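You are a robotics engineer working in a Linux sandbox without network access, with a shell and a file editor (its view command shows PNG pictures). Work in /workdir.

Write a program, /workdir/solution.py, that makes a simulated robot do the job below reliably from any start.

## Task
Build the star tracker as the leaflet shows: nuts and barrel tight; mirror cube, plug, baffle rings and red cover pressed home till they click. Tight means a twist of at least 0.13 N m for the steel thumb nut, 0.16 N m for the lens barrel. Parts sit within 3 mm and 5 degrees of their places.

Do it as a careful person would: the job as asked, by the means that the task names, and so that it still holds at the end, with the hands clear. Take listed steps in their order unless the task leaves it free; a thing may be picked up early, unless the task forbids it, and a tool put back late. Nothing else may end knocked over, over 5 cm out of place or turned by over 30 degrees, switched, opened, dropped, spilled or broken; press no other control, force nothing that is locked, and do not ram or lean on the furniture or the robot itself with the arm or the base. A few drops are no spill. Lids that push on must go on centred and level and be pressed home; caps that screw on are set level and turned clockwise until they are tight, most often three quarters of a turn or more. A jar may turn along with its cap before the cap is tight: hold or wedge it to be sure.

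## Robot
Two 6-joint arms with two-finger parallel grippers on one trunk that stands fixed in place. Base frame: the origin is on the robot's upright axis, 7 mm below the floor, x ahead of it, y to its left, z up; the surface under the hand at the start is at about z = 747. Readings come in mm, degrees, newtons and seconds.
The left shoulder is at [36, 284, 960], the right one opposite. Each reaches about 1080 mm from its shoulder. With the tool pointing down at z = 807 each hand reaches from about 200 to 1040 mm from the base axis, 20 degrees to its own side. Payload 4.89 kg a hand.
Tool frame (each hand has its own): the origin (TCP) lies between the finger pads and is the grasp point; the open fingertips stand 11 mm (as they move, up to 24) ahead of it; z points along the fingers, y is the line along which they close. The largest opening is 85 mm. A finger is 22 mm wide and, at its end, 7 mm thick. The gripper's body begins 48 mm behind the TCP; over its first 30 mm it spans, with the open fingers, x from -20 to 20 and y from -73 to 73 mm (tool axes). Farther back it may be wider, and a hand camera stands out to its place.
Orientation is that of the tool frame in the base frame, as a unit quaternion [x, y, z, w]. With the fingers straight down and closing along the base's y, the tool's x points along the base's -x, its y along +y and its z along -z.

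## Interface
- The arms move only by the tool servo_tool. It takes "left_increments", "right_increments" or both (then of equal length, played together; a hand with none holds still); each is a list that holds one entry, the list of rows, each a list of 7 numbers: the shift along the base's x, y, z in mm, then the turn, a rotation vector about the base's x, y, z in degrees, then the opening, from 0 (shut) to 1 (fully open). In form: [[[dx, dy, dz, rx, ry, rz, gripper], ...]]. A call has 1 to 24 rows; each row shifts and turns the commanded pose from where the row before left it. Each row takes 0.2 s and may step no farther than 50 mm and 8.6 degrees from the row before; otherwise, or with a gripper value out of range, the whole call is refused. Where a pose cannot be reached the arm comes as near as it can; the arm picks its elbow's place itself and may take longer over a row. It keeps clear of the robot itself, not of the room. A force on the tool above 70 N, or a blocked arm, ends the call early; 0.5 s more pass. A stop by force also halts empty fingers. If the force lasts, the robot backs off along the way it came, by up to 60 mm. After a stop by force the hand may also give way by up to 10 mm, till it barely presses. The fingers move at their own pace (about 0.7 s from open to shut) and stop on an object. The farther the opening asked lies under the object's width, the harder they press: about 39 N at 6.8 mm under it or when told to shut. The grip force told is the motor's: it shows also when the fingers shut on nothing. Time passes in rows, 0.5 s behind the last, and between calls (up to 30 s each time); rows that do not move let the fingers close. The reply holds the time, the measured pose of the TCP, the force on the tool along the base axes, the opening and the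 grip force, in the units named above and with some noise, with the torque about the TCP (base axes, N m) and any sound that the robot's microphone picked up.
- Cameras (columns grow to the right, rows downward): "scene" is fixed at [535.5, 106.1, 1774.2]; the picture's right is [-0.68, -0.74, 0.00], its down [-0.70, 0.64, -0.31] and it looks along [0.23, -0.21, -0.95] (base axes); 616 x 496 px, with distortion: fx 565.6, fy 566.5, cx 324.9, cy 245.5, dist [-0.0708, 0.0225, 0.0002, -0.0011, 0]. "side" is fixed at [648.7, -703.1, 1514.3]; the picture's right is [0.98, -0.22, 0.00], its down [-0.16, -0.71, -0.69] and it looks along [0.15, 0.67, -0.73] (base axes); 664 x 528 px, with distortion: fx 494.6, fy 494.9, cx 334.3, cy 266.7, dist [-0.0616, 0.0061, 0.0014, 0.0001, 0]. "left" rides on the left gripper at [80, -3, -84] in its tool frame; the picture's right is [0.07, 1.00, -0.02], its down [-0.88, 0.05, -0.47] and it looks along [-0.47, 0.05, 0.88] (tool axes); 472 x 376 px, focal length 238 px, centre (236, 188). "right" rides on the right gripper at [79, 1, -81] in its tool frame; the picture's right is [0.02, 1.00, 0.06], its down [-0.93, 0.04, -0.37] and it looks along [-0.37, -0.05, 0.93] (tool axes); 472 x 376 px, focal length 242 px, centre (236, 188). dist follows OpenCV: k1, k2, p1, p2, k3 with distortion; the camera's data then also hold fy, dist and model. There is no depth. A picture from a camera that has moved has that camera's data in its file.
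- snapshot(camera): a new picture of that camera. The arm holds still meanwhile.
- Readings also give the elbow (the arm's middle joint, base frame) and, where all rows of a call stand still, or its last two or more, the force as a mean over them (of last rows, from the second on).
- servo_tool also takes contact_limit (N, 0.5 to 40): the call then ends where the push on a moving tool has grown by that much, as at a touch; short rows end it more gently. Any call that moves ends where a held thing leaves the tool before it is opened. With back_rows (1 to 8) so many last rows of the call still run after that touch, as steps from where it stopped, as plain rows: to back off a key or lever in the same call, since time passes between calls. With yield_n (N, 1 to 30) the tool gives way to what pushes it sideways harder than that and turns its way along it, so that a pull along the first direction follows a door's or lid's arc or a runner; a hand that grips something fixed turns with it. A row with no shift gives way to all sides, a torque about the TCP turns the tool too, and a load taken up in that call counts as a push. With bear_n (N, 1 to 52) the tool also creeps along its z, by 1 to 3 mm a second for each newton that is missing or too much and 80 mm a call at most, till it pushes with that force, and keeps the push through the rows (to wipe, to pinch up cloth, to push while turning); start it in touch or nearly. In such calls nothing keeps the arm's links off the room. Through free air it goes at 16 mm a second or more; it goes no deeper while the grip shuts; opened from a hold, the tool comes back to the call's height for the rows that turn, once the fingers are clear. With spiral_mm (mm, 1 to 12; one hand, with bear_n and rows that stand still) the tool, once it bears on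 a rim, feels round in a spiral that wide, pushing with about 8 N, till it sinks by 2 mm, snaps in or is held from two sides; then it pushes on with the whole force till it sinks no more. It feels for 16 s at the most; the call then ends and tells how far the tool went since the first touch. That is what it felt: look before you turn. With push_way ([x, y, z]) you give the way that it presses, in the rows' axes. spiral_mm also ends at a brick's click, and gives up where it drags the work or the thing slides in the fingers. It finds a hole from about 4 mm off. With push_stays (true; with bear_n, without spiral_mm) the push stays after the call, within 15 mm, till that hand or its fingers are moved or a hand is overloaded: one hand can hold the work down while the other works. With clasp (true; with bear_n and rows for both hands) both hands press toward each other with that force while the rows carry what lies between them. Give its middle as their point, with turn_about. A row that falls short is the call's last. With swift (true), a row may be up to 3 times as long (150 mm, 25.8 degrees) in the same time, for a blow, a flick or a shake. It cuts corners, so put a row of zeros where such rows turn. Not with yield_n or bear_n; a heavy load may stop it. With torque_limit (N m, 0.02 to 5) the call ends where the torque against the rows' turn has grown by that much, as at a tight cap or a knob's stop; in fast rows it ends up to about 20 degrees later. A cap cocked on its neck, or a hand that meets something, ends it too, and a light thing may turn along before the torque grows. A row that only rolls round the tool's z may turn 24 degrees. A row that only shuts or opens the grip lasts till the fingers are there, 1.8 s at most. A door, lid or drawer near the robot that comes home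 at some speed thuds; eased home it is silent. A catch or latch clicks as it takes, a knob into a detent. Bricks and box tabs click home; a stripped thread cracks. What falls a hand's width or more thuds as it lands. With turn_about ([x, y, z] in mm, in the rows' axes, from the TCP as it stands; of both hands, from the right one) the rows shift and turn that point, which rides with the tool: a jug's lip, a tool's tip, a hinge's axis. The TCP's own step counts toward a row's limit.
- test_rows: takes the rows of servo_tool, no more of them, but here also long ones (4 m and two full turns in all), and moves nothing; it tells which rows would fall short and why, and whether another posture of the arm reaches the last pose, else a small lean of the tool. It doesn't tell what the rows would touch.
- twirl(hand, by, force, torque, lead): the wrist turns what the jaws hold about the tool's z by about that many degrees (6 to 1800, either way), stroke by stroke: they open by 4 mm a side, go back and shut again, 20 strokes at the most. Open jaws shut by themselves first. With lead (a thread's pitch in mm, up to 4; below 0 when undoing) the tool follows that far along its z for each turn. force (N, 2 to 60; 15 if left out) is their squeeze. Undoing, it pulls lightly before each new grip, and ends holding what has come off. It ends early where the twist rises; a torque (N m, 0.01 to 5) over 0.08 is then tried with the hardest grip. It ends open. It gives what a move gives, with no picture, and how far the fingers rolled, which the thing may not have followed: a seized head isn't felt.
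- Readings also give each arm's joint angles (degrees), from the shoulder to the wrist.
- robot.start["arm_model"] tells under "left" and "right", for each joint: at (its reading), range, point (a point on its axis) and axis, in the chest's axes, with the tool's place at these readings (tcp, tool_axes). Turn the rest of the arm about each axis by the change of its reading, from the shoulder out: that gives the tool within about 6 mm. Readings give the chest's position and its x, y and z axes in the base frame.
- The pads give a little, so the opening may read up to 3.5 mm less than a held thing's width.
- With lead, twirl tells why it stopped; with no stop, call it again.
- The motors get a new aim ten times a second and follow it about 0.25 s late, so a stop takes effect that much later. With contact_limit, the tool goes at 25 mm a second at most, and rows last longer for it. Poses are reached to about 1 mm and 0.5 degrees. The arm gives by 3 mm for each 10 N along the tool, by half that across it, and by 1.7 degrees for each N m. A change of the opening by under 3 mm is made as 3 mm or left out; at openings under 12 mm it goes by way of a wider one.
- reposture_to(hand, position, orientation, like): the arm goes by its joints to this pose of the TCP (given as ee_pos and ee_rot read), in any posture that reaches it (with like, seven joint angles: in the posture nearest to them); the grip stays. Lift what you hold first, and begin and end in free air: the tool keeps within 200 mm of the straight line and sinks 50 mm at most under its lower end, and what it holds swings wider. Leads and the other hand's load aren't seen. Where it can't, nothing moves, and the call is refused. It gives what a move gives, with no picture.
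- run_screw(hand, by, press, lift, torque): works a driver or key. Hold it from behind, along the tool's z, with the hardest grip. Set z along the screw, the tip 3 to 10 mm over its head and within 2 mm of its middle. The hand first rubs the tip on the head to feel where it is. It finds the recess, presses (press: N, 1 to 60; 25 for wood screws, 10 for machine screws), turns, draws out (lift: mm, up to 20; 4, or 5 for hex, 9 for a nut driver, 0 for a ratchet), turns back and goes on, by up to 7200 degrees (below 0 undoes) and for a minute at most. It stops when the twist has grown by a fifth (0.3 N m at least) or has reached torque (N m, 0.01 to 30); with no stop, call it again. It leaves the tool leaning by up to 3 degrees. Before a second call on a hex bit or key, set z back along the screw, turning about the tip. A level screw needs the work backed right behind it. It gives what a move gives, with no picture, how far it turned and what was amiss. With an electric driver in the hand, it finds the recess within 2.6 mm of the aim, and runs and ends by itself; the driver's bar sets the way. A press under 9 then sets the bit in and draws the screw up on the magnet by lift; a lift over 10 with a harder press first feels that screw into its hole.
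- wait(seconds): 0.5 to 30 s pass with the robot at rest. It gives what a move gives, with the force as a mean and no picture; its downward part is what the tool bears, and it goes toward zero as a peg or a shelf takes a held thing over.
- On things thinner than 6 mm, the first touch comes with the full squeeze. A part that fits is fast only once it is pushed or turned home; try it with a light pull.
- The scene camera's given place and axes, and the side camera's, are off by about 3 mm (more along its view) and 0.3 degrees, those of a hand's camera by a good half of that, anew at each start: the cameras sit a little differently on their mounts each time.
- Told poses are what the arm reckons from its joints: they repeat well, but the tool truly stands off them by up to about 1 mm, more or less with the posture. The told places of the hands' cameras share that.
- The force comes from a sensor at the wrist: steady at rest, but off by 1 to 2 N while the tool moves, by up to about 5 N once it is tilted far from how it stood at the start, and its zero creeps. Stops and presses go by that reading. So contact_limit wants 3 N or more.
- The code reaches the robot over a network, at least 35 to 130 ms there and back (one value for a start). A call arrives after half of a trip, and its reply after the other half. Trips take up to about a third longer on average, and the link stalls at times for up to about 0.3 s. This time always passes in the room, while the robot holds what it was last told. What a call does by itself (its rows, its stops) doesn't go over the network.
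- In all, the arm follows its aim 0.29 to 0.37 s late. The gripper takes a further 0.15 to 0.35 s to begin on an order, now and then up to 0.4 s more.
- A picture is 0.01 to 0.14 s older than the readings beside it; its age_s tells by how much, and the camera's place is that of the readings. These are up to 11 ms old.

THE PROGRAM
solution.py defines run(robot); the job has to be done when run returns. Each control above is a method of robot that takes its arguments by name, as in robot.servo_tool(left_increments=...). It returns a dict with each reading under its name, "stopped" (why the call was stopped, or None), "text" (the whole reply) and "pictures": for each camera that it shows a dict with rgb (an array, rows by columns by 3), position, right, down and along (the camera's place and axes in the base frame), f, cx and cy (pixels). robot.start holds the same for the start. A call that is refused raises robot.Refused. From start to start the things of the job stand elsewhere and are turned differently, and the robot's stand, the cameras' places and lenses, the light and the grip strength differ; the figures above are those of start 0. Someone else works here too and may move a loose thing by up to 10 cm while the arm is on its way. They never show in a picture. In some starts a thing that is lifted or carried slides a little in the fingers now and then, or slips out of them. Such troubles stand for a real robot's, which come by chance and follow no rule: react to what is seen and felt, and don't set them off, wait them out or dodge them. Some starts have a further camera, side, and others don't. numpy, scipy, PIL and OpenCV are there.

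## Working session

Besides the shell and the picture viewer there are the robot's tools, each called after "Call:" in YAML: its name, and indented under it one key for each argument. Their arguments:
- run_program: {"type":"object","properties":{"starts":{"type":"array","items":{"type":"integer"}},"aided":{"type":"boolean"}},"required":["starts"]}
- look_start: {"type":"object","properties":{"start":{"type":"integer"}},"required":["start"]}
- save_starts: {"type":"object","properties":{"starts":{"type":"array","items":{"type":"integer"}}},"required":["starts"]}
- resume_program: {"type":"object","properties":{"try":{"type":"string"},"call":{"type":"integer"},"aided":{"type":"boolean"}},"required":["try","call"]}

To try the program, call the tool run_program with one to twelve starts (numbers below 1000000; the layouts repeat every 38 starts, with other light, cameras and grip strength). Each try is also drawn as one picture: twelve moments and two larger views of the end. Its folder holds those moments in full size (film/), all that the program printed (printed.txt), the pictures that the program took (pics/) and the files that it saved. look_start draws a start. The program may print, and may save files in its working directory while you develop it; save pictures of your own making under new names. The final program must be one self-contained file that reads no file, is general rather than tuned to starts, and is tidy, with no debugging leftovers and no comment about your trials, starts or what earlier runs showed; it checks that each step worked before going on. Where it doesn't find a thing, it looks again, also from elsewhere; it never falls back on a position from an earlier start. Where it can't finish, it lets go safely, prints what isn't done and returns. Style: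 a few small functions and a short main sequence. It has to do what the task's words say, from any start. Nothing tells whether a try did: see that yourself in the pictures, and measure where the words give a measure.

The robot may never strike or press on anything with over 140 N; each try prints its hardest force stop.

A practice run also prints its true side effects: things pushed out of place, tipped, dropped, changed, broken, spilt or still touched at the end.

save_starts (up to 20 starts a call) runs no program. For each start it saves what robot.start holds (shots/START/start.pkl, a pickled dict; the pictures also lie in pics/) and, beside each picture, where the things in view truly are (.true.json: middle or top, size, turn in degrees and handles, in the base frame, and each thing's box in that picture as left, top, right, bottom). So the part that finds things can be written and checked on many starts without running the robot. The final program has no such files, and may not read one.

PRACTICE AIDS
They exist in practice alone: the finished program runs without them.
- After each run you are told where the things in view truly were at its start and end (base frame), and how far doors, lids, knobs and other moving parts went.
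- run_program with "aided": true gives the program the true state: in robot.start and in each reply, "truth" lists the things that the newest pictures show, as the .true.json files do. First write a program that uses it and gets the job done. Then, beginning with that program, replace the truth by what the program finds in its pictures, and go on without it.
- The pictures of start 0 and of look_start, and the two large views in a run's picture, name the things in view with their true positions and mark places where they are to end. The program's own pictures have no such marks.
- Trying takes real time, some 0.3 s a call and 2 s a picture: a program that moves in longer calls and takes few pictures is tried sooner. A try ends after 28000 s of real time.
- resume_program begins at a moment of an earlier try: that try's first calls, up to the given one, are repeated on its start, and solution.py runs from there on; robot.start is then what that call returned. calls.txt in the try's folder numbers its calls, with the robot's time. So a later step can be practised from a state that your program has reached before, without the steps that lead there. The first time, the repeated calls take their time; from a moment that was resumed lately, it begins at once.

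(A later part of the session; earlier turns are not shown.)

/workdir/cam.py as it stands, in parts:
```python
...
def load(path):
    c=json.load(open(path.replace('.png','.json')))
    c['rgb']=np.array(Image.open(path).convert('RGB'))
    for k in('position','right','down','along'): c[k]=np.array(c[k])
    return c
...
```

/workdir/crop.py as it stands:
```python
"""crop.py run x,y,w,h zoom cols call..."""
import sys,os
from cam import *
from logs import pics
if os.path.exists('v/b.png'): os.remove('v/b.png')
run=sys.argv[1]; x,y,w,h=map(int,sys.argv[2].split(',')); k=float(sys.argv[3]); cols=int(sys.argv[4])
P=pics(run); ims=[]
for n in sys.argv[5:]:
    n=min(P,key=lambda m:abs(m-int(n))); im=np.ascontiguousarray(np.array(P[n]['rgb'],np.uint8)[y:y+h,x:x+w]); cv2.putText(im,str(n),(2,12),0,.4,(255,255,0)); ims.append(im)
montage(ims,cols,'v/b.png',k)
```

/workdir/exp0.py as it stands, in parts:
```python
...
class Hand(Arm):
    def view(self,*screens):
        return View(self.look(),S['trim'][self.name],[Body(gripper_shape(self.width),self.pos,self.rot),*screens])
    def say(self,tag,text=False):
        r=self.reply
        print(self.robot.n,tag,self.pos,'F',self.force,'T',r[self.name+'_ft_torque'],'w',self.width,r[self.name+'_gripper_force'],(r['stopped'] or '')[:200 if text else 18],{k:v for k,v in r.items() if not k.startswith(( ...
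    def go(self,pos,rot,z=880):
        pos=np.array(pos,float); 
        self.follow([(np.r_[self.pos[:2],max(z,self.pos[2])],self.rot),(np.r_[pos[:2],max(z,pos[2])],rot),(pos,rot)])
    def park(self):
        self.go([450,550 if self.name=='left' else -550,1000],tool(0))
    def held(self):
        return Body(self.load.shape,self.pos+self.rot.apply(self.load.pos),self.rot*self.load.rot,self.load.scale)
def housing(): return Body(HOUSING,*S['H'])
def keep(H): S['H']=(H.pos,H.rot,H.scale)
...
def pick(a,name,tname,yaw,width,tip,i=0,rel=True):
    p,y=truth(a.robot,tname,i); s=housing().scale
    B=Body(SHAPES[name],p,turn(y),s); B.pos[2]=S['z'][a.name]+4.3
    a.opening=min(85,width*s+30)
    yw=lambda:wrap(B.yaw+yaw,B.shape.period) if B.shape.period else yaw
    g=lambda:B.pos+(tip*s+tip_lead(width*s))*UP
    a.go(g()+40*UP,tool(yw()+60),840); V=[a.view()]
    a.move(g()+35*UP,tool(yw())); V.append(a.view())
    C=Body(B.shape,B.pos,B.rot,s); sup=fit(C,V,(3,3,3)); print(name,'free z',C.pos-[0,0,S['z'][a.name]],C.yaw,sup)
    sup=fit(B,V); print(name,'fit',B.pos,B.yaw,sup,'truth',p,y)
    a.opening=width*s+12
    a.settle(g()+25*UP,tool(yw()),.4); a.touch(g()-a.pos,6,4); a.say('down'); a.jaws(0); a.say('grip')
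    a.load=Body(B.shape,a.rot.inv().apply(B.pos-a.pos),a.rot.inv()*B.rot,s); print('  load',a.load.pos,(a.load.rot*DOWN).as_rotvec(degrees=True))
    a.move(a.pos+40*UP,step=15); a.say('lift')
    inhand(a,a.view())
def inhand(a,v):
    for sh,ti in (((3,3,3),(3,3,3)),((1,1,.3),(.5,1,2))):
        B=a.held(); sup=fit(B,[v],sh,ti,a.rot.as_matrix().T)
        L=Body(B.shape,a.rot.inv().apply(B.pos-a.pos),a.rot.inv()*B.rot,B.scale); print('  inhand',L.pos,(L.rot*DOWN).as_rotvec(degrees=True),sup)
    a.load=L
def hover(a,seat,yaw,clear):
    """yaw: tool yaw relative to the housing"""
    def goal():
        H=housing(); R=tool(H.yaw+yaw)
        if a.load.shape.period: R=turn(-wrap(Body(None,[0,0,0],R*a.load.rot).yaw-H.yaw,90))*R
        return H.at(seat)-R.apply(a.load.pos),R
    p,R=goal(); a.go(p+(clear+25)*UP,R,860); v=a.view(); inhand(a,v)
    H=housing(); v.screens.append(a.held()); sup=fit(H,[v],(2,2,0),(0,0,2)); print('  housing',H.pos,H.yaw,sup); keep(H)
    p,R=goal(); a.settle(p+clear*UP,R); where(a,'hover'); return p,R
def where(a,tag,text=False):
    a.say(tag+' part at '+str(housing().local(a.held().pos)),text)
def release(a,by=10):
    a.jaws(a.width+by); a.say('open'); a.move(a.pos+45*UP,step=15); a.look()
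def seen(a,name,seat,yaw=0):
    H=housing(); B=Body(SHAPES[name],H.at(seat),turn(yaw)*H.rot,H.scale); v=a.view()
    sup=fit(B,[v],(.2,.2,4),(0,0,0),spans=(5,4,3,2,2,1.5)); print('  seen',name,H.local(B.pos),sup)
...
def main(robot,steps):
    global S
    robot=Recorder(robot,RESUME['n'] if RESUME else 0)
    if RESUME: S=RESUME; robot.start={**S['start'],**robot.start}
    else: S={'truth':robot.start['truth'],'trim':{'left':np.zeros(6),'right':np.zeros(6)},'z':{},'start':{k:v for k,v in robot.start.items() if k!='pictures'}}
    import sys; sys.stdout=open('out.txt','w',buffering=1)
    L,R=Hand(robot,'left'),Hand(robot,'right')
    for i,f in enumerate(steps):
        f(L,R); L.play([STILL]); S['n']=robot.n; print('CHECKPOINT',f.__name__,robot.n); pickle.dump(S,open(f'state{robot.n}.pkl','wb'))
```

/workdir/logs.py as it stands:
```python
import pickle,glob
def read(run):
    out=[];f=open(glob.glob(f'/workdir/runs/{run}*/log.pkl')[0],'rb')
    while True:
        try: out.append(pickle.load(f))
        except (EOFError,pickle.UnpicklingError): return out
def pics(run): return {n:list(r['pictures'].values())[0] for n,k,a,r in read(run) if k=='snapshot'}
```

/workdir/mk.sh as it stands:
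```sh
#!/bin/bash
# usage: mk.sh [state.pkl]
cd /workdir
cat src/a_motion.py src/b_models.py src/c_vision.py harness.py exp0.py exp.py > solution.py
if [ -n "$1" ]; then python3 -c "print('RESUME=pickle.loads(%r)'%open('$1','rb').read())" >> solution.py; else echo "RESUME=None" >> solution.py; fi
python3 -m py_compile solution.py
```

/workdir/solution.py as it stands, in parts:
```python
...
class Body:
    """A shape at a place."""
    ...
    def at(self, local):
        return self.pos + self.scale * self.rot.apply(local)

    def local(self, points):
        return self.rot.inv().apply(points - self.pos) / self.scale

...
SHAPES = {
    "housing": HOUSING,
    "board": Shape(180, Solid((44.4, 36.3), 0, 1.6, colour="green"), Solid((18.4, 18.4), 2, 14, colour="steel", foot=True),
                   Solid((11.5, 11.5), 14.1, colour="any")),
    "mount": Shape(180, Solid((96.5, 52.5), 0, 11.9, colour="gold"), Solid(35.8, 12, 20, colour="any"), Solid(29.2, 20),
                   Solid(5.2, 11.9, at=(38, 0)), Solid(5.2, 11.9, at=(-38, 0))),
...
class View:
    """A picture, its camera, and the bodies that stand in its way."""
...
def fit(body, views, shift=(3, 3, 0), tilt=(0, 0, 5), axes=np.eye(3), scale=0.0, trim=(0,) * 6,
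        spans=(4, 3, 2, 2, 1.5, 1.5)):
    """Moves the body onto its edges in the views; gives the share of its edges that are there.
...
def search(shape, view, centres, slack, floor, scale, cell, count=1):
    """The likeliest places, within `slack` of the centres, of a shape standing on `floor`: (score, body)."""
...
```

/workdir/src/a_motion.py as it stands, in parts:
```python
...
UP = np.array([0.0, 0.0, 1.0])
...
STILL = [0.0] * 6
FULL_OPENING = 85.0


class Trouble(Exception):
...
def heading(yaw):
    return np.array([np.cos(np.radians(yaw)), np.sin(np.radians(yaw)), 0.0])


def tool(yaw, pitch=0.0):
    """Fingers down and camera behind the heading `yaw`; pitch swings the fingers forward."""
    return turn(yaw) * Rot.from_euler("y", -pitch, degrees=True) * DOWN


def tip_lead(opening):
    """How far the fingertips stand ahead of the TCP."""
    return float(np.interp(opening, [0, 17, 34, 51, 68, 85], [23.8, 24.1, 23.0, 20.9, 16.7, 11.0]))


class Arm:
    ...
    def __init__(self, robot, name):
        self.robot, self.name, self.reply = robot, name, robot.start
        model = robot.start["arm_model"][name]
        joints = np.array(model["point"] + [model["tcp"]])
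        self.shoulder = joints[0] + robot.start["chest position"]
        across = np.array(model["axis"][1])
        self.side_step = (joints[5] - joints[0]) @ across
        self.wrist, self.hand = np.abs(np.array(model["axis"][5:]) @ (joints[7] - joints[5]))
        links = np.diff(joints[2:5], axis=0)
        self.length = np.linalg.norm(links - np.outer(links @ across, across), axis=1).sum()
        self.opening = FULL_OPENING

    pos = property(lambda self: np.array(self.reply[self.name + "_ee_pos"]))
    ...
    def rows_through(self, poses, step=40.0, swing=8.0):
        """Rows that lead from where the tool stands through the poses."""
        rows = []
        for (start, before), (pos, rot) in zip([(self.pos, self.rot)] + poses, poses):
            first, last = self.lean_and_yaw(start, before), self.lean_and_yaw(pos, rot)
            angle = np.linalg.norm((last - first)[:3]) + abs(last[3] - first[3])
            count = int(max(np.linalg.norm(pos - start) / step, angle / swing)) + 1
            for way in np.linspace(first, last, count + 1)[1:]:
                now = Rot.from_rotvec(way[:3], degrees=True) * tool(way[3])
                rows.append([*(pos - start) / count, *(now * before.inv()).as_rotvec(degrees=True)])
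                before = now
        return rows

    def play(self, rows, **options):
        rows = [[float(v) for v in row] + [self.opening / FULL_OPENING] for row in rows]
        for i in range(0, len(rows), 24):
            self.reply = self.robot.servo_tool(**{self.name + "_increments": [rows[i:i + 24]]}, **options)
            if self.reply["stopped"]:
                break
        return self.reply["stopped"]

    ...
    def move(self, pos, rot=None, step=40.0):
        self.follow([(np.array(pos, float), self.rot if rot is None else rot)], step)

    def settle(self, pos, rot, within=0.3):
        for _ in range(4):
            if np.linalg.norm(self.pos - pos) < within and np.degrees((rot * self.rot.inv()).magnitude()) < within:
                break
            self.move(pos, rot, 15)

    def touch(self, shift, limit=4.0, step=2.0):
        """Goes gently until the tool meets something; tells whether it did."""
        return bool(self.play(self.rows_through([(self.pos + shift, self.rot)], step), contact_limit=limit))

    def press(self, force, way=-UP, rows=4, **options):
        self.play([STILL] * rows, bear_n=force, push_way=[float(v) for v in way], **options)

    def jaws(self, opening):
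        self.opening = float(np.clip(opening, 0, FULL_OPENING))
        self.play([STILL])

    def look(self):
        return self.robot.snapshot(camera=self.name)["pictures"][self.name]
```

View /workdir/v/b.png

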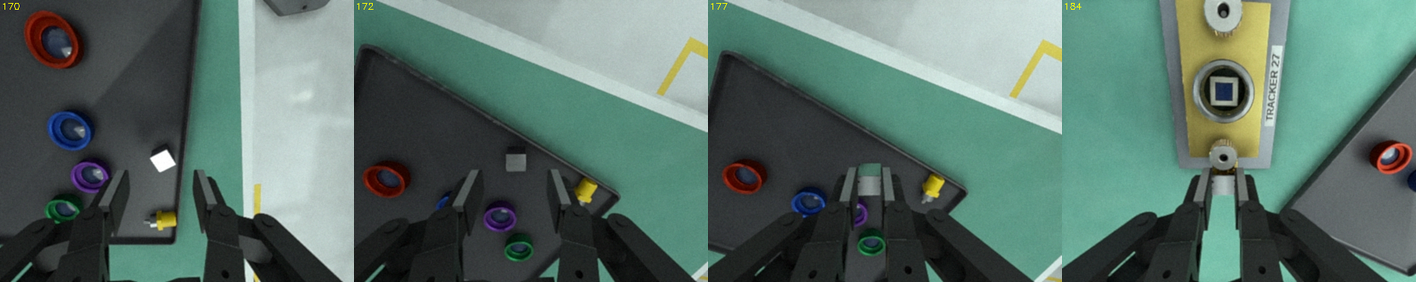

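```bash
cd /workdir && cat > calls.py <<'E'
"""calls.py run first last"""
import sys,numpy as np
from logs import read
np.set_printoptions(precision=1,suppress=True,linewidth=170)
L=read(sys.argv[1]); last={}
for n,k,a,r in L:
    h='right' if 'right_increments' in a and 'left_increments' not in a or a.get('hand')=='right' else 'left'
    if h+'_ee_pos' in r:
        p=np.array(r[h+'_ee_pos'])
        if int(sys.argv[2])<=n<=int(sys.argv[3]):
            rows=np.array(a.get(h+'_increments',[[[0]*7]])[0])
            print(n,r['clock'],h[0],k[:5],len(rows),'cmd',rows[:,:6].sum(0),'err',p-last.get(h,p)-rows[:,:3].sum(0),'at',p,'F',r[h+'_ft_force'],'Tz',r[h+'_ft_torque'][2],'w',r[h+'_grip_width'],*[f'{x[:4]}={y}' for x,y in a.items() if 'incre' not in x and x!='push_way'],(r['stopped'] or '')[:60],r.get('heard',''))
        for g in('left','right'): last[g]=np.array(r[g+'_ee_pos'])
    elif int(sys.argv[2])<=n<=int(sys.argv[3]): print(n,k,r.get('heard',''))
E
python3 calls.py 007 49 57;python3 calls.py 007 71 80; python3 calls.py 008 180 191
```

```text
49 97.9 l servo 2 cmd [  0.1  -0.4 -24.6   0.3   0.   -0. ] err [-0.4  0.2 -0.2] at [740.2 -14.8 819.8] F [0.2, 0.7, 1.0] Tz 0.03 w 17.1  
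50 98.8 l servo 1 cmd [ 0.4 -0.2  0.2 -0.2  0.1 -0.2] err [0.6 0.1 0. ] at [741.2 -14.9 820. ] F [0.0, 0.9, 0.3] Tz 0.02 w 17.1  
51 99.8 l servo 1 cmd [-0.6 -0.1 -0.   0.1 -0.3  0.4] err [-0.4 -0.1  0.1] at [740.2 -15.1 820.1] F [0.4, 0.7, -0.1] Tz 0.03 w 17.1  
52 100.6 l servo 1 cmd [ 0.4  0.1 -0.1 -0.2  0.1 -0.2] err [ 0.1 -0.2  0. ] at [740.7 -15.2 820. ] F [0.0, 0.4, 0.0] Tz 0.0 w 17.1  
53 102.2 l servo 9 cmd [  0.   0. -16.   0.   0.   0.] err [ 0.5  0.2 12.4] at [741.2 -15.  816.4] F [0.7, 0.8, 1.1] Tz 0.0 w 17.1 cont=4.0 stopped in row 5 (left hand): the force on the tool changed  
54 103.6 l servo 4 cmd [0. 0. 0. 0. 0. 0.] err [-0.1 -0.1 -0.2] at [741.1 -15.1 816.2] F [0.3, 0.9, 7.6] Tz 0.01 w 17.1 bear=8  
55 snapshot 
56 105.3 l servo 1 cmd [0. 0. 0. 0. 0. 0.] err [0. 0. 0.] at [741.1 -15.1 816.2] F [0.6, 0.8, 0.7] Tz 0.01 w 26.7  
57 106.8 l servo 4 cmd [ 0.  0. 45. -0.  0.  0.] err [-0.8  0.1 -3.5] at [740.3 -15.  857.7] F [0.6, 0.4, -0.2] Tz 0.01 w 26.7  
71 snapshot 
72 126.4 l servo 2 cmd [  0.4   0.1 -25.   -0.1  -0.1   0.5] err [ 0.3  0.1 -0.2] at [739.7 -15.1 839.2] F [0.4, 0.9, -0.8] Tz 0.02 w 49.6  
73 127.3 l servo 1 cmd [-0.3 -0.1  0.2 -0.1 -0.1  0.5] err [0.2 0.3 0.2] at [739.6 -14.9 839.6] F [0.5, 0.6, -1.1] Tz 0.01 w 49.6  
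74 128.2 l servo 1 cmd [-0.2 -0.3 -0.2  0.5  0.2 -0.2] err [ 0.3  0.  -0.1] at [739.7 -15.2 839.3] F [0.9, 0.7, -0.5] Tz 0.01 w 49.6  
75 snapshot 
76 132.1 l servo 19 cmd [  0.   0. -36.  -0.   0.  -0.] err [0.7 0.  8.9] at [740.4 -15.2 812.2] F [0.1, 0.9, 1.3] Tz 0.02 w 49.6 cont=4.0 stopped in row 17 (left hand): the force on the tool changed 
77 133.6 l servo 4 cmd [0. 0. 0. 0. 0. 0.] err [-0.3  0.1 -0.2] at [740.1 -15.1 812. ] F [-1.5, 1.8, 6.0] Tz 0.01 w 49.6 bear=8  
78 snapshot 
79 135.1 l servo 1 cmd [0. 0. 0. 0. 0. 0.] err [-0.2  0.1  0. ] at [739.9 -15.  812. ] F [0.6, 1.0, 0.2] Tz 0.01 w 60.1  
80 136.6 l servo 4 cmd [ 0.  0. 45.  0.  0. -0.] err [-0.3 -0.2 -3.8] at [739.6 -15.2 853.2] F [0.3, 1.1, -0.6] Tz 0.0 w 60.1  
180 663.8 l servo 2 cmd [ -1.4  -0.8 -25.   -0.    0.2  -0.4] err [-0.1  0.4  0.1] at [800.5 -11.7 821.9] F [0.5, 0.2, 0.2] Tz 0.02 w 17.1  
181 664.6 l servo 1 cmd [ 0.1 -0.4 -0.1 -0.   0.1  0.2] err [-0.5 -0.4  0.1] at [800.1 -12.5 821.9] F [0.5, 0.4, 0.4] Tz 0.02 w 17.1  
182 665.5 l servo 1 cmd [ 0.5  0.4 -0.1 -0.   0.1  0.2] err [ 0.7  0.4 -0.1] at [801.3 -11.7 821.7] F [-0.1, 0.9, -0.3] Tz 0.03 w 17.1  
183 666.3 l servo 1 cmd [-0.7 -0.4  0.1 -0.2 -0.5 -0.4] err [-0.4 -0.4 -0.2] at [800.2 -12.5 821.6] F [0.1, 0.6, -0.3] Tz 0.03 w 17.1  
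184 snapshot 
185 668.2 l servo 11 cmd [  0.   0. -20.   0.  -0.  -0.] err [ 0.5  0.2 14.3] at [800.7 -12.3 815.9] F [1.0, 0.5, 0.2] Tz 0.03 w 17.1 cont=4.0 stopped in row 6 (left hand): the force on the tool changed  
186 669.6 l servo 4 cmd [0. 0. 0. 0. 0. 0.] err [ 0.2  0.3 -5.8] at [800.9 -12.  810.1] F [-1.5, 0.8, 7.0] Tz 0.03 w 17.1 bear=10  snap
187 671.1 l servo 4 cmd [0. 0. 0. 0. 0. 0.] err [0. 0. 0.] at [800.9 -12.  810.1] F [-4.8, 2.4, 19.4] Tz 0.01 w 17.1 bear=20  
188 672.5 l servo 4 cmd [0. 0. 0. 0. 0. 0.] err [ 0.   0.  -0.1] at [800.9 -12.  810. ] F [-7.7, 4.3, 30.3] Tz 0.02 w 17.1 bear=30  
189 674.0 l servo 4 cmd [0. 0. 0. 0. 0. 0.] err [ 0.2 -0.1 -1.2] at [801.1 -12.1 808.8] F [-8.0, 5.2, 43.9] Tz 0.04 w 17.1 bear=45  
190 675.9 l servo 1 cmd [0. 0. 0. 0. 0. 0.] err [-0.1  0.1 -0.1] at [801.  -12.  808.7] F [0.1, 0.4, 0.2] Tz 0.02 w 27.3  
191 677.3 l servo 4 cmd [ 0.  0. 45.  0. -0. -0.] err [ -0.9  -0.3 -23.7] at [800.1 -12.3 830. ] F [0.0, 0.0, -0.7] Tz 0.0 w 27.3  
```

```bash
cd /workdir
python3 - <<'E'
s=open('src/a_motion.py').read()
s=s.replace("zip([(self.pos, self.rot)] + poses, poses)","zip([(self.pos, self.rot)] + poses, poses)")
s=s.replace("""    def play(self, rows, **options):
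""","""    def play(self, rows, **options):
        if np.any(rows) and self.strain.any():
            rows, self.strain = [[*-self.strain, 0, 0, 0]] + rows, np.zeros(3)
""")
s=s.replace("push_way=[float(v) for v in way], **options)\n","push_way=[float(v) for v in way], **options)\n        self.strain = GIVE * force * way\n")
s=s.replace("        self.opening = FULL_OPENING\n","        self.opening, self.strain = FULL_OPENING, np.zeros(3)\n")
s=s.replace("FULL_OPENING = 85.0\n","FULL_OPENING = 85.0\nGIVE = 0.45  # mm by which the commanded pose runs ahead of the tool for each newton of a press\n")
open('src/a_motion.py','w').write(s)
s=open('exp0.py').read()
s=s.replace("p,R=goal(); a.settle(p+clear*UP,R);","p,R=goal(); [a.move(p+(clear+d)*UP,R,8) for d in (8,4,0)];")
s=s.replace("a.settle(g()+25*UP,tool(yw()),.4)","a.move(g()+25*UP,tool(yw()))")
s=s.replace("a.go(p+(clear+25)*UP,R,860)","a.go(p+(clear+25)*UP,R,max(870,p[2]+clear+25))")
s=s.replace("    a.load=L\n","    if a.load.shape is SHAPES['plug']: a.load=L\n")
s=s.replace("    L,R=Hand(robot,'left'),Hand(robot,'right')\n","    L,R=Hand(robot,'left'),Hand(robot,'right'); L.opening,R.opening=min(85,L.width),min(85,R.width)\n")
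open('exp0.py','w').write(s)
import pickle
S=pickle.load(open('runs/008_start1/state168.pkl','rb')); S['n']=191; S['H'][0][:2]=737.2,-13.8
for t in S['truth']:
    for n,c in (('purple',(836,264)),('green',(885,288)),('blue',(824,218)),('red',(795,158))):
        if t['name'].startswith(n): t['centre'][:2]=c
pickle.dump(S,open('runs/008_start1/state191.pkl','wb'))
E
python3 - <<'E'
from dims import *
from logs import *
P=pics('008')
for n in (170,172,177):
    v=View(P[n]); print([(round(s,2),b.pos,round(b.yaw)) for s,b in search(SHAPES['plug'],v,[[780,330]],70,753.2,.95,1.0,2)])
E
cat > exp.py <<'E'

def plug(L,R):
    L.play([[0,0,20,0,0,0]]*3); s=housing().scale
    L.opening=60; L.go([800,345,850],tool(-30)); v=L.view()
    B=search(SHAPES['plug'],v,[[800,345]],40,753.2,s,1.0)[0][1]
    L.move(B.pos+70*UP,tool(B.yaw)); print('plug',fit(B,[v,L.view()]),B.pos,B.yaw)
    g=B.at([-2,0,3])+24*UP; L.opening=27; L.move(g+22*UP,tool(B.yaw)); L.touch(g-L.pos,5,3); L.say('down'); L.jaws(0); L.say('grip')
    L.load=Body(B.shape,L.rot.inv().apply(B.pos-L.pos),L.rot.inv()*B.rot,s); print(L.load.pos)
    L.move(L.pos+40*UP,step=15); inhand(L,L.view())
    H=housing(); Q=tool(H.yaw+90); way=heading(H.yaw+90)
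    goal=lambda d:H.at([24.7,-28-16-d,22.3-8.6])-Q.apply(L.load.pos)
    L.go(goal(25)+30*UP,Q,850); v=L.view(); inhand(L,v); print(fit(H,[v],(2,2,0),(0,0,2)),H.pos,H.yaw); keep(H); Q=tool(H.yaw+90)
    W=tool(H.yaw-90,25); R.opening=40
    R.go(H.at([24.7,28+5,25])-W.apply([-11,0,tip_lead(40)]),W,850); R.say('back'); R.touch(-4.5*way,3,1); R.say('back'); R.look()
    L.move(goal(20),Q,10); L.move(goal(16),Q); L.move(goal(12),Q); L.look(); where(L,'before')
    L.touch(14*way,3,1); where(L,'touch'); L.look()
    for f in (8,16,25,35,45):
        L.press(f,way); where(L,'press'); R.say('back')
        if L.reply.get('heard'): break
    L.look(); R.look(); L.jaws(27); L.move(L.pos+60*UP,step=15); L.say('up'); L.look(); R.move(R.pos+10*way); R.park()
def cells(L,R):
    for i,c in enumerate(('purple','green','blue','red')):
        pick(L,c+' cell',c+' lens cell',[60,30,60,0][i],36.2,7.5)
        hover(L,[0,0,54.8+10.5*i],180,9); L.touch(-14*UP); where(L,'touch'); L.press(8); where(L,'press')
        if housing().local(L.held().pos)[2]>57.5+10.5*i or i==1: L.press(10,spiral_mm=3); where(L,'spiral',1)
        release(L)
def barrel(L,R):
    L.park()
    pick(R,'barrel','lens barrel',0,45.1,42); R.move(R.pos+80*UP)
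    hover(R,[0,0,52.3],180,54); R.look(); R.touch(-60*UP,5,3); where(R,'touch'); R.press(8); where(R,'press'); R.look()
    for k in range(8):
        R.jaws(R.width+8); R.play([[0,0,0,0,0,20]]*(16 if k else 8)); R.jaws(0)
        R.play([[0,0,0,0,0,-20]]*16,torque_limit=.1); R.say('turn',1); print(R.reply['right_joint angles']); seen(R,'barrel',[0,0,55])
        if R.reply['stopped']: break
    R.reply=R.robot.twirl(hand='right',by=180,force=30,torque=.22,lead=.8); R.say('twirl',1)
    release(R,4); seen(R,'barrel',[0,0,53])
def rings(L,R):
    for i,(d,n) in enumerate(((45,'smallest baffle ring'),(49,'small baffle ring'),(53,'large baffle ring'),(57,'largest baffle ring'),(57,'baffle cover'))):
        pick(R,f'ring {d}' if i<4 else 'cover',n,[0,90,90,0,0][i],d+.5,9 if i<4 else 7)
        hover(R,[0,0,107+14.8*i+(i==4)],180,12); R.touch(-18*UP); where(R,'touch')
        for f in (8,16,25,35,45):
            R.press(f); where(R,'press')
            if R.reply.get('heard'): break
        release(R)
def run(robot): main(robot,[plug,cells,barrel,rings])
E
./mk.sh runs/008_start1/state191.pkl; tail -2 runs/008*/calls.txt
```

```text
[(0.52, array([801. , 354. , 753.2]), -20), (0.18, array([768. , 282. , 753.2]), -84)]
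[(0.43, array([797. , 355. , 753.2]), -4), (0.19, array([766. , 279. , 753.2]), -176)]
[(0.5, array([796. , 349. , 753.2]), -4), (0.18, array([781. , 284. , 753.2]), 92)]
190 675.9 s servo_tool
191 677.3 s servo_tool
```

Call:
resume_program:
  try: "008_start1"
  call: 191

```text
start 1: the program ran to its end; ended at 1083 s after 266 calls; force stops 0; side effects: none; picture: runs/009_start1/film.png
truly, at the start (base frame, mm): tracker housing middle [711.0, 7.0, 780.0], turned -58.0 degrees; detector board middle [879.0, 141.0, 760.0], turned 67.0 degrees; lens mount middle [922.0, 232.0, 763.0], turned -132.0 degrees; purple lens cell middle [835.0, 267.0, 761.0], turned -152.0 degrees; green lens cell middle [885.0, 291.0, 761.0], turned 102.0 degrees; blue lens cell middle [823.0, 221.0, 761.0], turned -93.0 degrees; red lens cell middle [792.0, 163.0, 761.0], turned 136.0 degrees; steel thumb nut middle [741.0, 181.0, 762.0], turned -172.0 degrees; steel thumb nut middle [741.0, 218.0, 762.0], turned 130.0 degrees; lens barrel middle [701.0, -219.0, 783.0], turned 23.0 degrees; smallest baffle ring middle [655.0, -263.0, 764.0], turned 2.0 degrees; small baffle ring middle [752.0, -402.0, 764.0], turned -124.0 degrees; large baffle ring middle [747.0, -320.0, 764.0], turned -156.0 degrees; largest baffle ring middle [776.0, -240.0, 764.0], turned -131.0 degrees; baffle cover middle [599.0, -358.0, 761.0], turned 3.0 degrees; mirror cube middle [764.0, 280.0, 762.0], turned -176.0 degrees
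truly, at the end (base frame, mm): tracker housing middle [735.0, -19.0, 780.0], turned -179.0 degrees; detector board middle [735.0, -19.0, 789.0], turned 1.0 degrees; lens mount middle [735.0, -19.0, 797.0], turned -179.0 degrees; purple lens cell middle [735.0, -19.0, 809.0], turned 150.0 degrees; green lens cell middle [736.0, -19.0, 819.0], turned 74.0 degrees; blue lens cell middle [736.0, -19.0, 830.0], turned -151.0 degrees; red lens cell middle [736.0, -19.0, 840.0], turned 138.0 degrees; steel thumb nut middle [772.0, -19.0, 808.0], turned -27.0 degrees; steel thumb nut middle [699.0, -20.0, 808.0], turned 108.0 degrees; lens barrel middle [735.0, -19.0, 829.0], turned -122.0 degrees; smallest baffle ring middle [735.0, -19.0, 863.0], turned 4.0 degrees; small baffle ring middle [735.0, -19.0, 878.0], turned 147.0 degrees; large baffle ring middle [735.0, -19.0, 894.0], turned 115.0 degrees; largest baffle ring middle [735.0, -19.0, 909.0], turned -130.0 degrees; baffle cover middle [735.0, -19.0, 922.0], turned 4.0 degrees; mirror cube middle [800.0, -18.0, 786.0], turned -178.0 degrees
```

```bash
cd /workdir; cat runs/009*/out.txt | cut -c1-230 | head -c 16000
```

```text
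plug 0.45724907063197023 [800.6  348.75 753.2 ] -17.854817315511742
198 down [798.3 349.  780.3] F [0.3 0.5 0.7] T [-0.04, 0.02, 0.02] w 27.3 0.1  {'clock': 687.7}
199 grip [798.3 349.  780.3] F [0.3 0.5 0.9] T [-0.04, 0.03, 0.03] w 15.2 41.1  {'clock': 689.1}
[-2.31  0.53 27.1 ]
  inhand [-0.52  0.61 26.94] [-0.09 -1.   -1.06] 0.45161290322580644
  inhand [-1.21  1.22 27.15] [-0.1  -0.46 -0.24] 0.2857142857142857
  inhand [ 0.15  0.67 26.31] [-0.2  -1.68 -0.88] 0.5396825396825397
  inhand [-0.18  0.53 27.2 ] [-0.13 -0.89 -0.57] 0.5161290322580645
0.7264150943396226 [736.99 -12.68 748.95] -178.52194951363637
204 back [715.  -63.2 788.9] F [1.1 0.2 0.4] T [-0.06, 0.15, 0.03] w 40.0 0.0  {'clock': 698.3}
205 back [715.  -60.2 789.2] F [ 1.2 -0.9  0.4] T [0.01, 0.14, 0.05] w 40.0 0.1 stopped in row 5 ( {'clock': 700.1}
210 before part at [ 25.   -55.27  13.68] [711.4  39.3 789.1] F [-0.2  0.5 -0.5] T [-0.05, -0.03, 0.02] w 15.2 40.6  {'clock': 703.3}
211 touch part at [ 24.36 -51.13  13.79] [712.1  35.4 789.2] F [-0.2  1.8 -0.2] T [-0.13, -0.04, 0.02] w 15.2 40.8 stopped in row 8 ( {'clock': 705.6}
213 press part at [ 24.3  -51.04  14.  ] [712.2  35.2 789.4] F [-1.4  7.3  1. ] T [-0.06, 0.02, -0.01] w 15.2 40.5  {'clock': 707.1}
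213 back [715.  -60.2 789.2] F [ 1.2 -0.9  0.4] T [0.01, 0.14, 0.05] w 40.0 0.1 stopped in row 5 ( {'clock': 700.1}
214 press part at [ 24.15 -48.69  15.37] [712.4  32.9 790.7] F [-1.5 12.3  2.5] T [0.03, 0.06, -0.02] w 15.2 40.5  {'clock': 708.5}
214 back [715.  -60.2 789.2] F [ 1.2 -0.9  0.4] T [0.01, 0.14, 0.05] w 40.0 0.1 stopped in row 5 ( {'clock': 700.1}
215 press part at [ 23.02 -43.56  15.9 ] [713.6  28.  791.2] F [-3.  18.7  6. ] T [0.06, 0.07, -0.04] w 15.2 40.9  {'clock': 710.0}
215 back [715.  -60.2 789.2] F [ 1.2 -0.9  0.4] T [0.01, 0.14, 0.05] w 40.0 0.1 stopped in row 5 ( {'clock': 700.1}
216 press part at [ 22.8  -35.59  16.11] [714.   20.3 791.4] F [-2.8 25.6  6.2] T [0.2, 0.05, 0.0] w 15.2 41.0  {'clock': 711.4, 'heard': 'snap'}
216 back [715.  -60.2 789.2] F [ 1.2 -0.9  0.4] T [0.01, 0.14, 0.05] w 40.0 0.1 stopped in row 5 ( {'clock': 700.1}
220 up [712.3  26.1 849.6] F [-0.6  0.  -0.8] T [0.02, -0.1, -0.01] w 27.3 0.2  {'clock': 714.6}
CHECKPOINT plug 224
purple cell free z [835.53 263.21   4.23] -151.9994482754941 0.8598382749326146
purple cell fit [835.52 263.18 753.25] -151.9996359152537 0.8571428571428571 truth [836. 264. 753.] -152.0
231 down [835.9 263.9 783.1] F [0.1 0.5 0.2] T [-0.05, 0.0, 0.03] w 46.5 0.0  {'clock': 734.5}
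232 grip [835.9 263.9 783.2] F [0.3 0.5 0.3] T [-0.07, 0.01, 0.03] w 34.4 41.0  {'clock': 736.4}
  load [ 0.74 -0.15 29.95] [   0.26    0.22 -147.9 ]
233 lift [836.2 263.8 823.4] F [ 0.6  0.2 -0.6] T [0.0, 0.07, 0.01] w 34.4 40.6  {'clock': 737.6}
  inhand [-0.48 -0.23 31.17] [   2.04   -0.08 -147.89] 0.8435374149659864
  inhand [ 0.44 -0.11 30.04] [   0.63    0.12 -147.9 ] 0.8231292517006803
  inhand [-1.17  0.15 32.5 ] [   2.29   -0.82 -147.91] 0.7046979865771812
  inhand [ 1.1   0.09 30.1 ] [  -0.05    0.26 -147.9 ] 0.564625850340136
  housing [737.45 -15.19 748.95] -178.58029365330222 0.5658747300215983
239 hover part at [ 0.08 -0.32 64.  ] [738.1 -14.6 839.5] F [-0.2  0.3 -0.2] T [0.0, -0.04, 0.03] w 34.4 40.9  {'clock': 743.8}
240 touch part at [ 0.41  0.31 58.83] [737.8 -15.2 834.6] F [-0.4 -0.1  0.7] T [0.02, -0.01, 0.03] w 34.4 40.7 stopped in row 6 ( {'clock': 745.5}
241 press part at [ 0.63  0.41 55.76] [737.6 -15.3 831.7] F [-2.2 -2.   4.2] T [0.0, 0.04, 0.03] w 34.4 41.1  {'clock': 747.0}
242 open [737.6 -15.3 831.7] F [0.  0.3 0.4] T [0.0, -0.02, 0.04] w 44.0 0.1  {'clock': 748.7}
green cell free z [885.07 288.09   3.89] 101.99982616977883 0.8840970350404312
green cell fit [884.98 287.93 753.25] 101.99994978904782 0.8840970350404312 truth [885. 288. 753.] 102.0
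250 down [885.6 288.5 783.3] F [-0.2  0.6 -0.3] T [-0.06, -0.05, 0.03] w 45.9 0.0  {'clock': 760.1}
251 grip [885.6 288.6 783.4] F [-0.1  0.8 -0.1] T [-0.08, -0.03, 0.03] w 34.4 40.8  {'clock': 762.2}
  load [ 0.71 -0.38 30.16] [  0.36  -0.14 -72.2 ]
252 lift [885.7 287.8 823.6] F [-0.1  0.1 -0.8] T [0.01, -0.02, 0.02] w 34.4 40.7  {'clock': 763.5}
  inhand [-0.86 -0.09 31.7 ] [  1.79  -2.3  -72.21] 0.831081081081081
  inhand [ 0.55  0.13 30.23] [  0.73  -0.66 -72.21] 0.7278911564625851
  inhand [-0.07  0.18 31.29] [ -1.87  -0.35 -72.19] 0.6174496644295302
  inhand [ 0.71  0.15 30.3 ] [  0.24   0.07 -72.2 ] 0.5986394557823129
  housing [737.32 -15.65 748.95] -178.86198176023674 0.6899383983572895
258 hover part at [ 0.19  0.8  74.25] [737.8 -15.9 849.4] F [ 0.2  0.8 -0.1] T [-0.07, 0.02, 0.02] w 34.4 40.7  {'clock': 769.9}
259 touch part at [ 0.24  0.06 66.64] [737.8 -15.2 842.2] F [0.  0.8 0.3] T [-0.09, 0.0, 0.04] w 34.4 40.4 stopped in row 6 ( {'clock': 771.7}
260 press part at [ 0.07  0.1  66.53] [737.9 -15.3 842.1] F [-1.6  1.5  7.6] T [-0.01, 0.04, 0.05] w 34.4 40.3  {'clock': 773.1}
261 spiral part at [ 1.58  2.67 66.74] [736.4 -18.  842.3] F [-1.6 -1.6  0.5] T [-0.09, 0.07, 0.02] w 34.4 40.5 stopped in row 4 (left hand): it sank and bears again, or is held from two sides; the commanded pose is now the measur
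262 open [737.4 -17.2 842.1] F [-0.2  0.3 -0.1] T [-0.01, -0.04, 0.02] w 45.0 0.0  {'clock': 781.3}
blue cell free z [824.17 217.36   4.26] -92.99892284570353 0.8817204301075269
blue cell fit [824.17 217.34 753.25] -92.99894978802084 0.8817204301075269 truth [824. 218. 753.] -93.0
270 down [824.3 217.3 783.4] F [-0.1  0.2  0.1] T [0.0, -0.01, 0.03] w 45.9 0.1  {'clock': 793.4}
271 grip [824.3 217.3 783.4] F [0.  0.4 0.3] T [-0.03, -0.01, 0.03] w 34.4 40.6  {'clock': 795.3}
  load [ 0.03  0.13 30.15] [  0.   0. 153.]
272 lift [824.1 217.4 823. ] F [-0.6  0.9 -1. ] T [-0.1, -0.08, 0.01] w 34.4 41.2  {'clock': 796.6}
  inhand [-1.15  0.03 30.82] [ -1.99   0.   152.98] 0.8571428571428571
  inhand [-0.55  0.01 30.18] [ -0.75  -0.04 152.99] 0.8639455782312925
  inhand [-0.59  0.01 31.95] [  2.61   1.49 152.98] 0.6802721088435374
  inhand [ 0.6   0.41 30.33] [  0.88   0.09 152.98] 0.5771812080536913
  housing [735.98 -18.24 748.95] -177.87835128050222 0.5673624288425048
278 hover part at [ 0.51  0.01 85.13] [735.6 -18.4 859.7] F [ 0.2  0.8 -0.4] T [-0.08, 0.04, 0.03] w 34.4 40.8  {'clock': 802.6}
279 touch part at [ 0.33 -0.19 77.84] [735.7 -18.2 852.8] F [0.2 0.5 0.6] T [-0.05, 0.0, 0.04] w 34.4 40.7 stopped in row 7 ( {'clock': 804.5}
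280 press part at [ 0.33 -0.09 77.73] [735.7 -18.3 852.7] F [-1.4  1.4  7.8] T [-0.02, 0.05, 0.04] w 34.4 41.0  {'clock': 806.0}
281 open [735.7 -18.3 852.7] F [0.1 0.4 0.1] T [-0.03, 0.0, 0.04] w 44.3 0.1  {'clock': 807.6}
red cell free z [794.56 157.93   4.34] 135.99909982393186 0.8108108108108109
red cell fit [794.57 157.95 753.25] 135.99919441398305 0.8297297297297297 truth [795. 158. 753.] 136.0
289 down [794.5 157.8 782.7] F [-0.4  0.6 -0.3] T [-0.05, -0.06, 0.02] w 46.5 0.0  {'clock': 818.3}
290 grip [794.5 157.8 782.8] F [-0.4  0.5  0.2] T [-0.01, -0.07, 0.01] w 34.4 41.1  {'clock': 820.2}
  load [-0.01 -0.03 29.55] [   0.03    0.46 -136.  ]
291 lift [794.5 157.9 822.3] F [ 0.   0.6 -0.7] T [-0.05, -0.02, 0.01] w 34.4 41.4  {'clock': 821.4}
  inhand [-2.   -0.32 31.84] [   2.71    0.14 -135.99] 0.8648648648648649
  inhand [-0.11  0.16 29.66] [   0.32    0.31 -136.  ] 0.6190476190476191
  inhand [-1.54 -0.09 31.72] [   0.77    0.31 -136.  ] 0.7702702702702703
  inhand [ 0.16  0.19 29.79] [  -0.95    0.9  -135.98] 0.7006802721088435
  housing [735.33 -18.44 748.95] -177.89613817151132 0.7033582089552238
297 hover part at [ 0.31 -0.25 95.79] [735.2 -18.3 869.2] F [-0.1  0.3 -0.4] T [-0.02, -0.02, 0.02] w 34.4 41.0  {'clock': 826.8}
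298 touch part at [ 0.05  0.07 88.72] [735.4 -18.6 862.5] F [-0.7  0.5  1.4] T [-0.03, -0.07, 0.03] w 34.4 41.4 stopped in row 7 ( {'clock': 828.7}
299 press part at [-0.12  0.12 88.61] [735.5 -18.7 862.4] F [-1.6  1.3  7.8] T [0.01, 0.01, 0.04] w 34.4 40.5  {'clock': 830.2}
300 open [735.4 -18.7 862.5] F [-0.2  0.4  0.1] T [-0.02, -0.04, 0.04] w 45.0 0.2  {'clock': 831.9}
CHECKPOINT cells 303
barrel free z [ 701.04 -218.34    5.31] 22.999731574750925 0.7993197278911565
barrel fit [ 701.26 -218.28  753.77] 23.000915353324803 0.8044217687074829 truth [ 701. -219.  753.] 23.0
310 down [ 700.8 -218.3  815.9] F [-0.1  0.9  0.4] T [-0.11, -0.02, -0.01] w 55.2 0.0  {'clock': 848.6}
311 grip [ 700.6 -218.7  816. ] F [0.2 0.5 0.4] T [-0.08, 0.03, 0.0] w 42.8 41.0  {'clock': 850.5}
  load [-0.54  0.42 62.23] [ -0.02   0.11 -23.  ]
312 lift [ 700.4 -218.7  856.1] F [ 0.1  0.8 -0.8] T [-0.11, 0.02, -0.01] w 42.8 40.4  {'clock': 851.8}
  inhand [-1.21  0.2  62.73] [ -0.05   0.67 -23.  ] 0.6652892561983471
  inhand [-1.07  0.21 62.13] [ -0.03   0.47 -23.01] 0.6473029045643154
  inhand [-0.54  0.05 62.15] [ -0.12   0.9  -23.  ] 0.6804979253112033
  inhand [-0.62  0.08 62.2 ] [ -0.16   0.82 -23.  ] 0.6763485477178424
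  housing [735.16 -17.59 748.95] -177.55290172790512 0.7744916820702403
319 hover part at [  0.02  -0.25 109.66] [734.5 -18.3 915. ] F [ 0.6  0.8 -0.4] T [-0.11, 0.07, 0.0] w 42.8 40.9  {'clock': 858.4}
321 touch part at [-0.18 -0.16 57.05] [734.8 -18.  865.2] F [0.5 1.1 0.8] T [-0.12, 0.07, 0.0] w 42.8 40.3 stopped in row 20  {'clock': 863.0}
322 press part at [-0.31 -0.16 57.05] [734.8 -18.  865.2] F [-1.3  0.1  8.4] T [-0.15, 0.1, 0.01] w 42.8 40.5  {'clock': 864.4}
327 turn [734.8 -18.1 864.6] F [1.9 3.7 0.4] T [-0.1, 0.05, 0.04] w 42.8 39.9  {'clock': 876.3, 'right hand out of reach, approached as far as the arm can': 'row 16 (row 16: joint 6 at its end (1 is at the shoulder); short by 1.0 
[21.0, 46.7, 0.0, 65.0, 111.9, 90.4, 175.5]
  seen barrel [-0.04  0.36 56.81] 0.5289256198347108
332 turn [735.1 -18.3 864.8] F [1.8 3.1 0.1] T [-0.04, 0.05, 0.03] w 42.8 40.8  {'clock': 889.7}
[21.0, 46.7, 0.0, 65.1, 111.9, 90.2, 175.1]
  seen barrel [-0.08  0.45 56.31] 0.5726141078838174
337 turn [735.  -18.5 864.7] F [2.5 3.8 0.1] T [-0.06, 0.07, 0.03] w 42.8 40.5  {'clock': 901.9}
[20.9, 46.6, 0.0, 65.1, 112.0, 90.1, 175.6]
  seen barrel [ 0.02  0.52 55.8 ] 0.5702479338842975
342 turn [735.  -19.1 864.6] F [-0.7  0.5  0.2] T [-0.13, -0.01, -0.13] w 42.8 40.2 stopped in row 15 (right hand): the torque grew by the amount asked; the commanded pose is now the measured one {'clock': 913.4}
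[20.9, 46.6, 0.0, 65.3, 112.1, 90.0, 114.3]
  seen barrel [ 0.18  0.29 55.52] 0.42213114754098363
344 twirl [735.  -19.1 864.6] F [0.7 1.  0.1] T [-0.14, 0.1, 0.0] w 63.9 0.0 the twist at the wrist rose to the torque asked for {'clock': 926.3, 'fingers rolled': 9.0, 'strokes': 2}
345 open [735.  -19.1 864.6] F [ 0.5  0.8 -0.1] T [-0.12, 0.06, -0.01] w 67.9 0.0  {'clock': 927.8}
  seen barrel [-0.1   0.43 55.53] 0.6338983050847458
CHECKPOINT barrel 349
ring 45 free z [ 654.8  -262.36    4.92] 1.99982781060641 0.8442105263157895
ring 45 fit [ 655.05 -262.24  753.77] 2.0016750091989075 0.8168421052631579 truth [ 655. -263.  753.] 2.0
355 down [ 655.  -262.6  784.3] F [0.6 1.3 0.3] T [-0.18, 0.09, 0.01] w 55.2 0.1  {'clock': 941.6}
356 grip [ 655.  -262.6  784.4] F [0.5 1.5 0.2] T [-0.2, 0.07, 0.01] w 42.8 40.4  {'clock': 943.6}
  load [ 0.01  0.36 30.63] [-0.    0.11 -1.66]
357 lift [ 655.6 -262.5  824.5] F [0.5 0.3 0. ] T [-0.05, 0.06, -0.01] w 42.8 40.4  {'clock': 944.9}
  inhand [-0.74 -0.16 30.53] [ 0.26 -1.28 -1.65] 0.7301587301587301
  inhand [-0.65 -0.11 30.5 ] [ 0.04 -0.9  -1.65] 0.7248677248677249
  inhand [-0.24  0.06 29.83] [ 0.12 -1.57 -1.66] 0.7883597883597884
  inhand [-0.54  0.07 30.24] [-0.03 -1.55 -1.68] 0.7407407407407407
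  housing [734.57 -18.77 748.95] -178.71744438849078 0.6973451327433628
363 hover part at [  0.1   0.2 120. ] [734.5 -19.2 893.2] F [0.4 0.5 0.1] T [-0.07, 0.06, 0.0] w 42.8 40.5  {'clock': 951.0}
364 touch part at [ -0.65  -0.2  113.98] [735.2 -18.8 887.5] F [1.1 0.4 0.2] T [-0.05, 0.08, -0.01] w 42.8 40.4 stopped in row 6 ( {'clock': 952.7}
365 press part at [ -0.46   0.11 111.44] [734.9 -19.1 885.1] F [ 3.7 -0.5  6.2] T [-0.02, 0.12, 0.0] w 42.8 40.4  {'clock': 954.2}
366 press part at [ -0.52   0.   111.34] [734.9 -19.  885. ] F [ 1.4 -1.1 15.1] T [-0.09, 0.12, 0.01] w 42.8 40.4  {'clock': 955.6}
367 press part at [ -0.8   -0.1  111.13] [735.1 -18.9 884.8] F [-0.3 -2.  24.5] T [-0.14, 0.14, 0.02] w 42.8 40.3  {'clock': 957.1}
368 press part at [ -1.4   -0.25 107.54] [735.6 -18.8 881.4] F [-3.3 -3.4 33.6] T [-0.21, 0.21, 0.0] w 42.8 40.6  {'clock': 958.5}
369 press part at [ -1.46  -0.04 106.38] [735.6 -19.  880.3] F [-6.2 -4.4 43.4] T [-0.27, 0.24, 0.0] w 42.8 41.3  {'clock': 960.0, 'heard': 'snap'}
370 open [735.5 -19.1 880.4] F [0.4 0.5 0.5] T [-0.08, 0.06, 0.0] w 52.7 0.0  {'clock': 962.1}
ring 49 free z [ 752.06 -401.65    5.28] -123.99885991986503 0.87109375
ring 49 fit [ 751.86 -401.29  753.77] -123.99849924171409 0.8226120857699805 truth [ 752. -402.  753.] -124.0
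378 down [ 752.7 -401.5  783.3] F [0.4 0.5 1. ] T [-0.09, 0.05, 0.01] w 58.9 0.0  {'clock': 975.0}
379 grip [ 752.8 -401.5  783.4] F [0.4 0.7 0.9] T [-0.1, 0.05, 0.0] w 46.8 40.1  {'clock': 976.8}
  load [-0.22  0.94 29.63] [   0.      0.   -145.92]
380 lift [ 752.3 -400.9  823.1] F [ 0.3  0.3 -0.2] T [-0.05, 0.05, -0.01] w 46.8 40.3  {'clock': 978.1}
  inhand [ 0.66  0.02 27.94] [   0.96    0.4  -145.93] 0.780952380952381
  inhand [-1.01  0.13 29.44] [   1.37   -0.29 -145.9 ] 0.680952380952381
  inhand [-1.   -0.03 29.37] [   2.81    0.59 -145.91] 0.680952380952381
  inhand [-0.96  0.13 29.4 ] [   1.76   -0.4  -145.89] 0.6571428571428571
  housing [734.97 -18.77 748.95] -178.72985073955996 0.6843003412969283
386 hover part at [  0.1   -1.27 135.  ] [734.6 -18.7 906.4] F [0.1 0.8 0.5] T [-0.12, 0.01, 0.01] w 46.8 40.3  {'clock': 985.1}
387 touch part at [ -0.1   -0.94 128.03] [734.8 -19.  899.8] F [0.4 0.6 1.2] T [-0.12, 0.05, 0.0] w 46.8 40.8 stopped in row 6 ( {'clock': 986.8}
388 press part at [ -0.38  -0.94 127.82] [735.  -19.  899.6] F [-0.2  0.2  7.9] T [-0.17, 0.14, 0.01] w 46.8 40.9  {'clock': 988.2}
389 press part at [ -0.33  -0.94 127.61] [734.9 -19.  899.4] F [-0.4 -1.2 15.1] T [-0.18, 0.14, 0.01] w 46.8 40.6  {'clock': 989.7}
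390 press part at [ -0.5   -0.77 126.34] [735.  -19.1 898.2] F [-5.4 -1.6 25.3] T [-0.29, 0.13, 0.01] w 46.8 41.0  {'clock': 991.1, 'heard': 'snap'}
391 open [734.9 -19.1 898.2] F [0.3 1.3 0.9] T [-0.19, 0.04, 0.0] w 57.4 0.3  {'clock': 993.2}
ring 53 free z [ 747.58 -320.04    5.09] -156.00293118723772 0.8499095840867993
ring 53 fit [ 747.39 -319.78  753.77] -156.0013253596072 0.8137432188065099 truth [ 747. -320.  753.] -156.0
399 down [ 747.8 -320.2  783.5] F [0.4 1.  1.1] T [-0.15, 0.07, 0.0] w 63.2 0.1  {'clock': 1006.1}
400 grip [ 747.9 -320.1  783.7] F [0.5 0.6 3.6] T [-0.1, 0.13, -0.01] w 50.5 40.5  {'clock': 1008.0}
  load [-0.32  0.59 29.93] [  -0.1    -0.16 -114.  ]
401 lift [ 747.6 -320.1  823.4] F [ 0.7  1.2 -0.4] T [-0.18, 0.1, 0.0] w 50.5 40.9  {'clock': 1009.3}
  inhand [ 0.58  0.25 28.24] [   0.78   -0.04 -113.99] 0.7824267782426778
  inhand [-0.77  0.28 29.52] [   1.71   -0.97 -113.88] 0.6569037656903766
  inhand [-0.56  0.05 29.62] [   1.45   -0.02 -113.99] 0.7387755102040816
  inhand [-0.68  0.13 29.77] [   0.98   -0.57 -113.94] 0.6861924686192469
  housing [734.88 -18.63 748.95] -178.72766634472762 0.6998284734133791
407 hover part at [  0.48   0.13 148.95] [734.3 -19.6 919.9] F [0.1 0.8 0.1] T [-0.12, 0.02, 0.01] w 50.5 40.9  {'clock': 1016.5}
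408 touch part at [ -0.16   0.04 144.4 ] [734.9 -19.5 915.6] F [0.6 0.7 1.6] T [-0.12, 0.08, 0.02] w 50.5 40.6 stopped in row 5 ( {'clock': 1018.0}
409 press part at [ -0.6    0.11 144.19] [735.2 -19.5 915.4] F [0.7 0.8 8.4] T [-0.23, 0.17, 0.01] w 50.5 41.3  {'clock': 1019.5}
410 press part at [ -0.58  -0.21 143.98] [735.  -19.2 915.2] F [ 0.  -0.2 16. ] T [-0.28, 0.02, 0.01] w 50.5 40.9  {'clock': 1020.9}
411 press part at [ -0.58  -0.27 142.51] [735.  -19.2 913.8] F [-2.8 -0.4 22. ] T [-0.22, 0.09, 0.0] w 50.5 40.9  {'clock': 1022.4, 'heard': 'snap'}
412 open [735.4 -19.4 913.3] F [0.5 0.8 0.4] T [-0.12, 0.0
```

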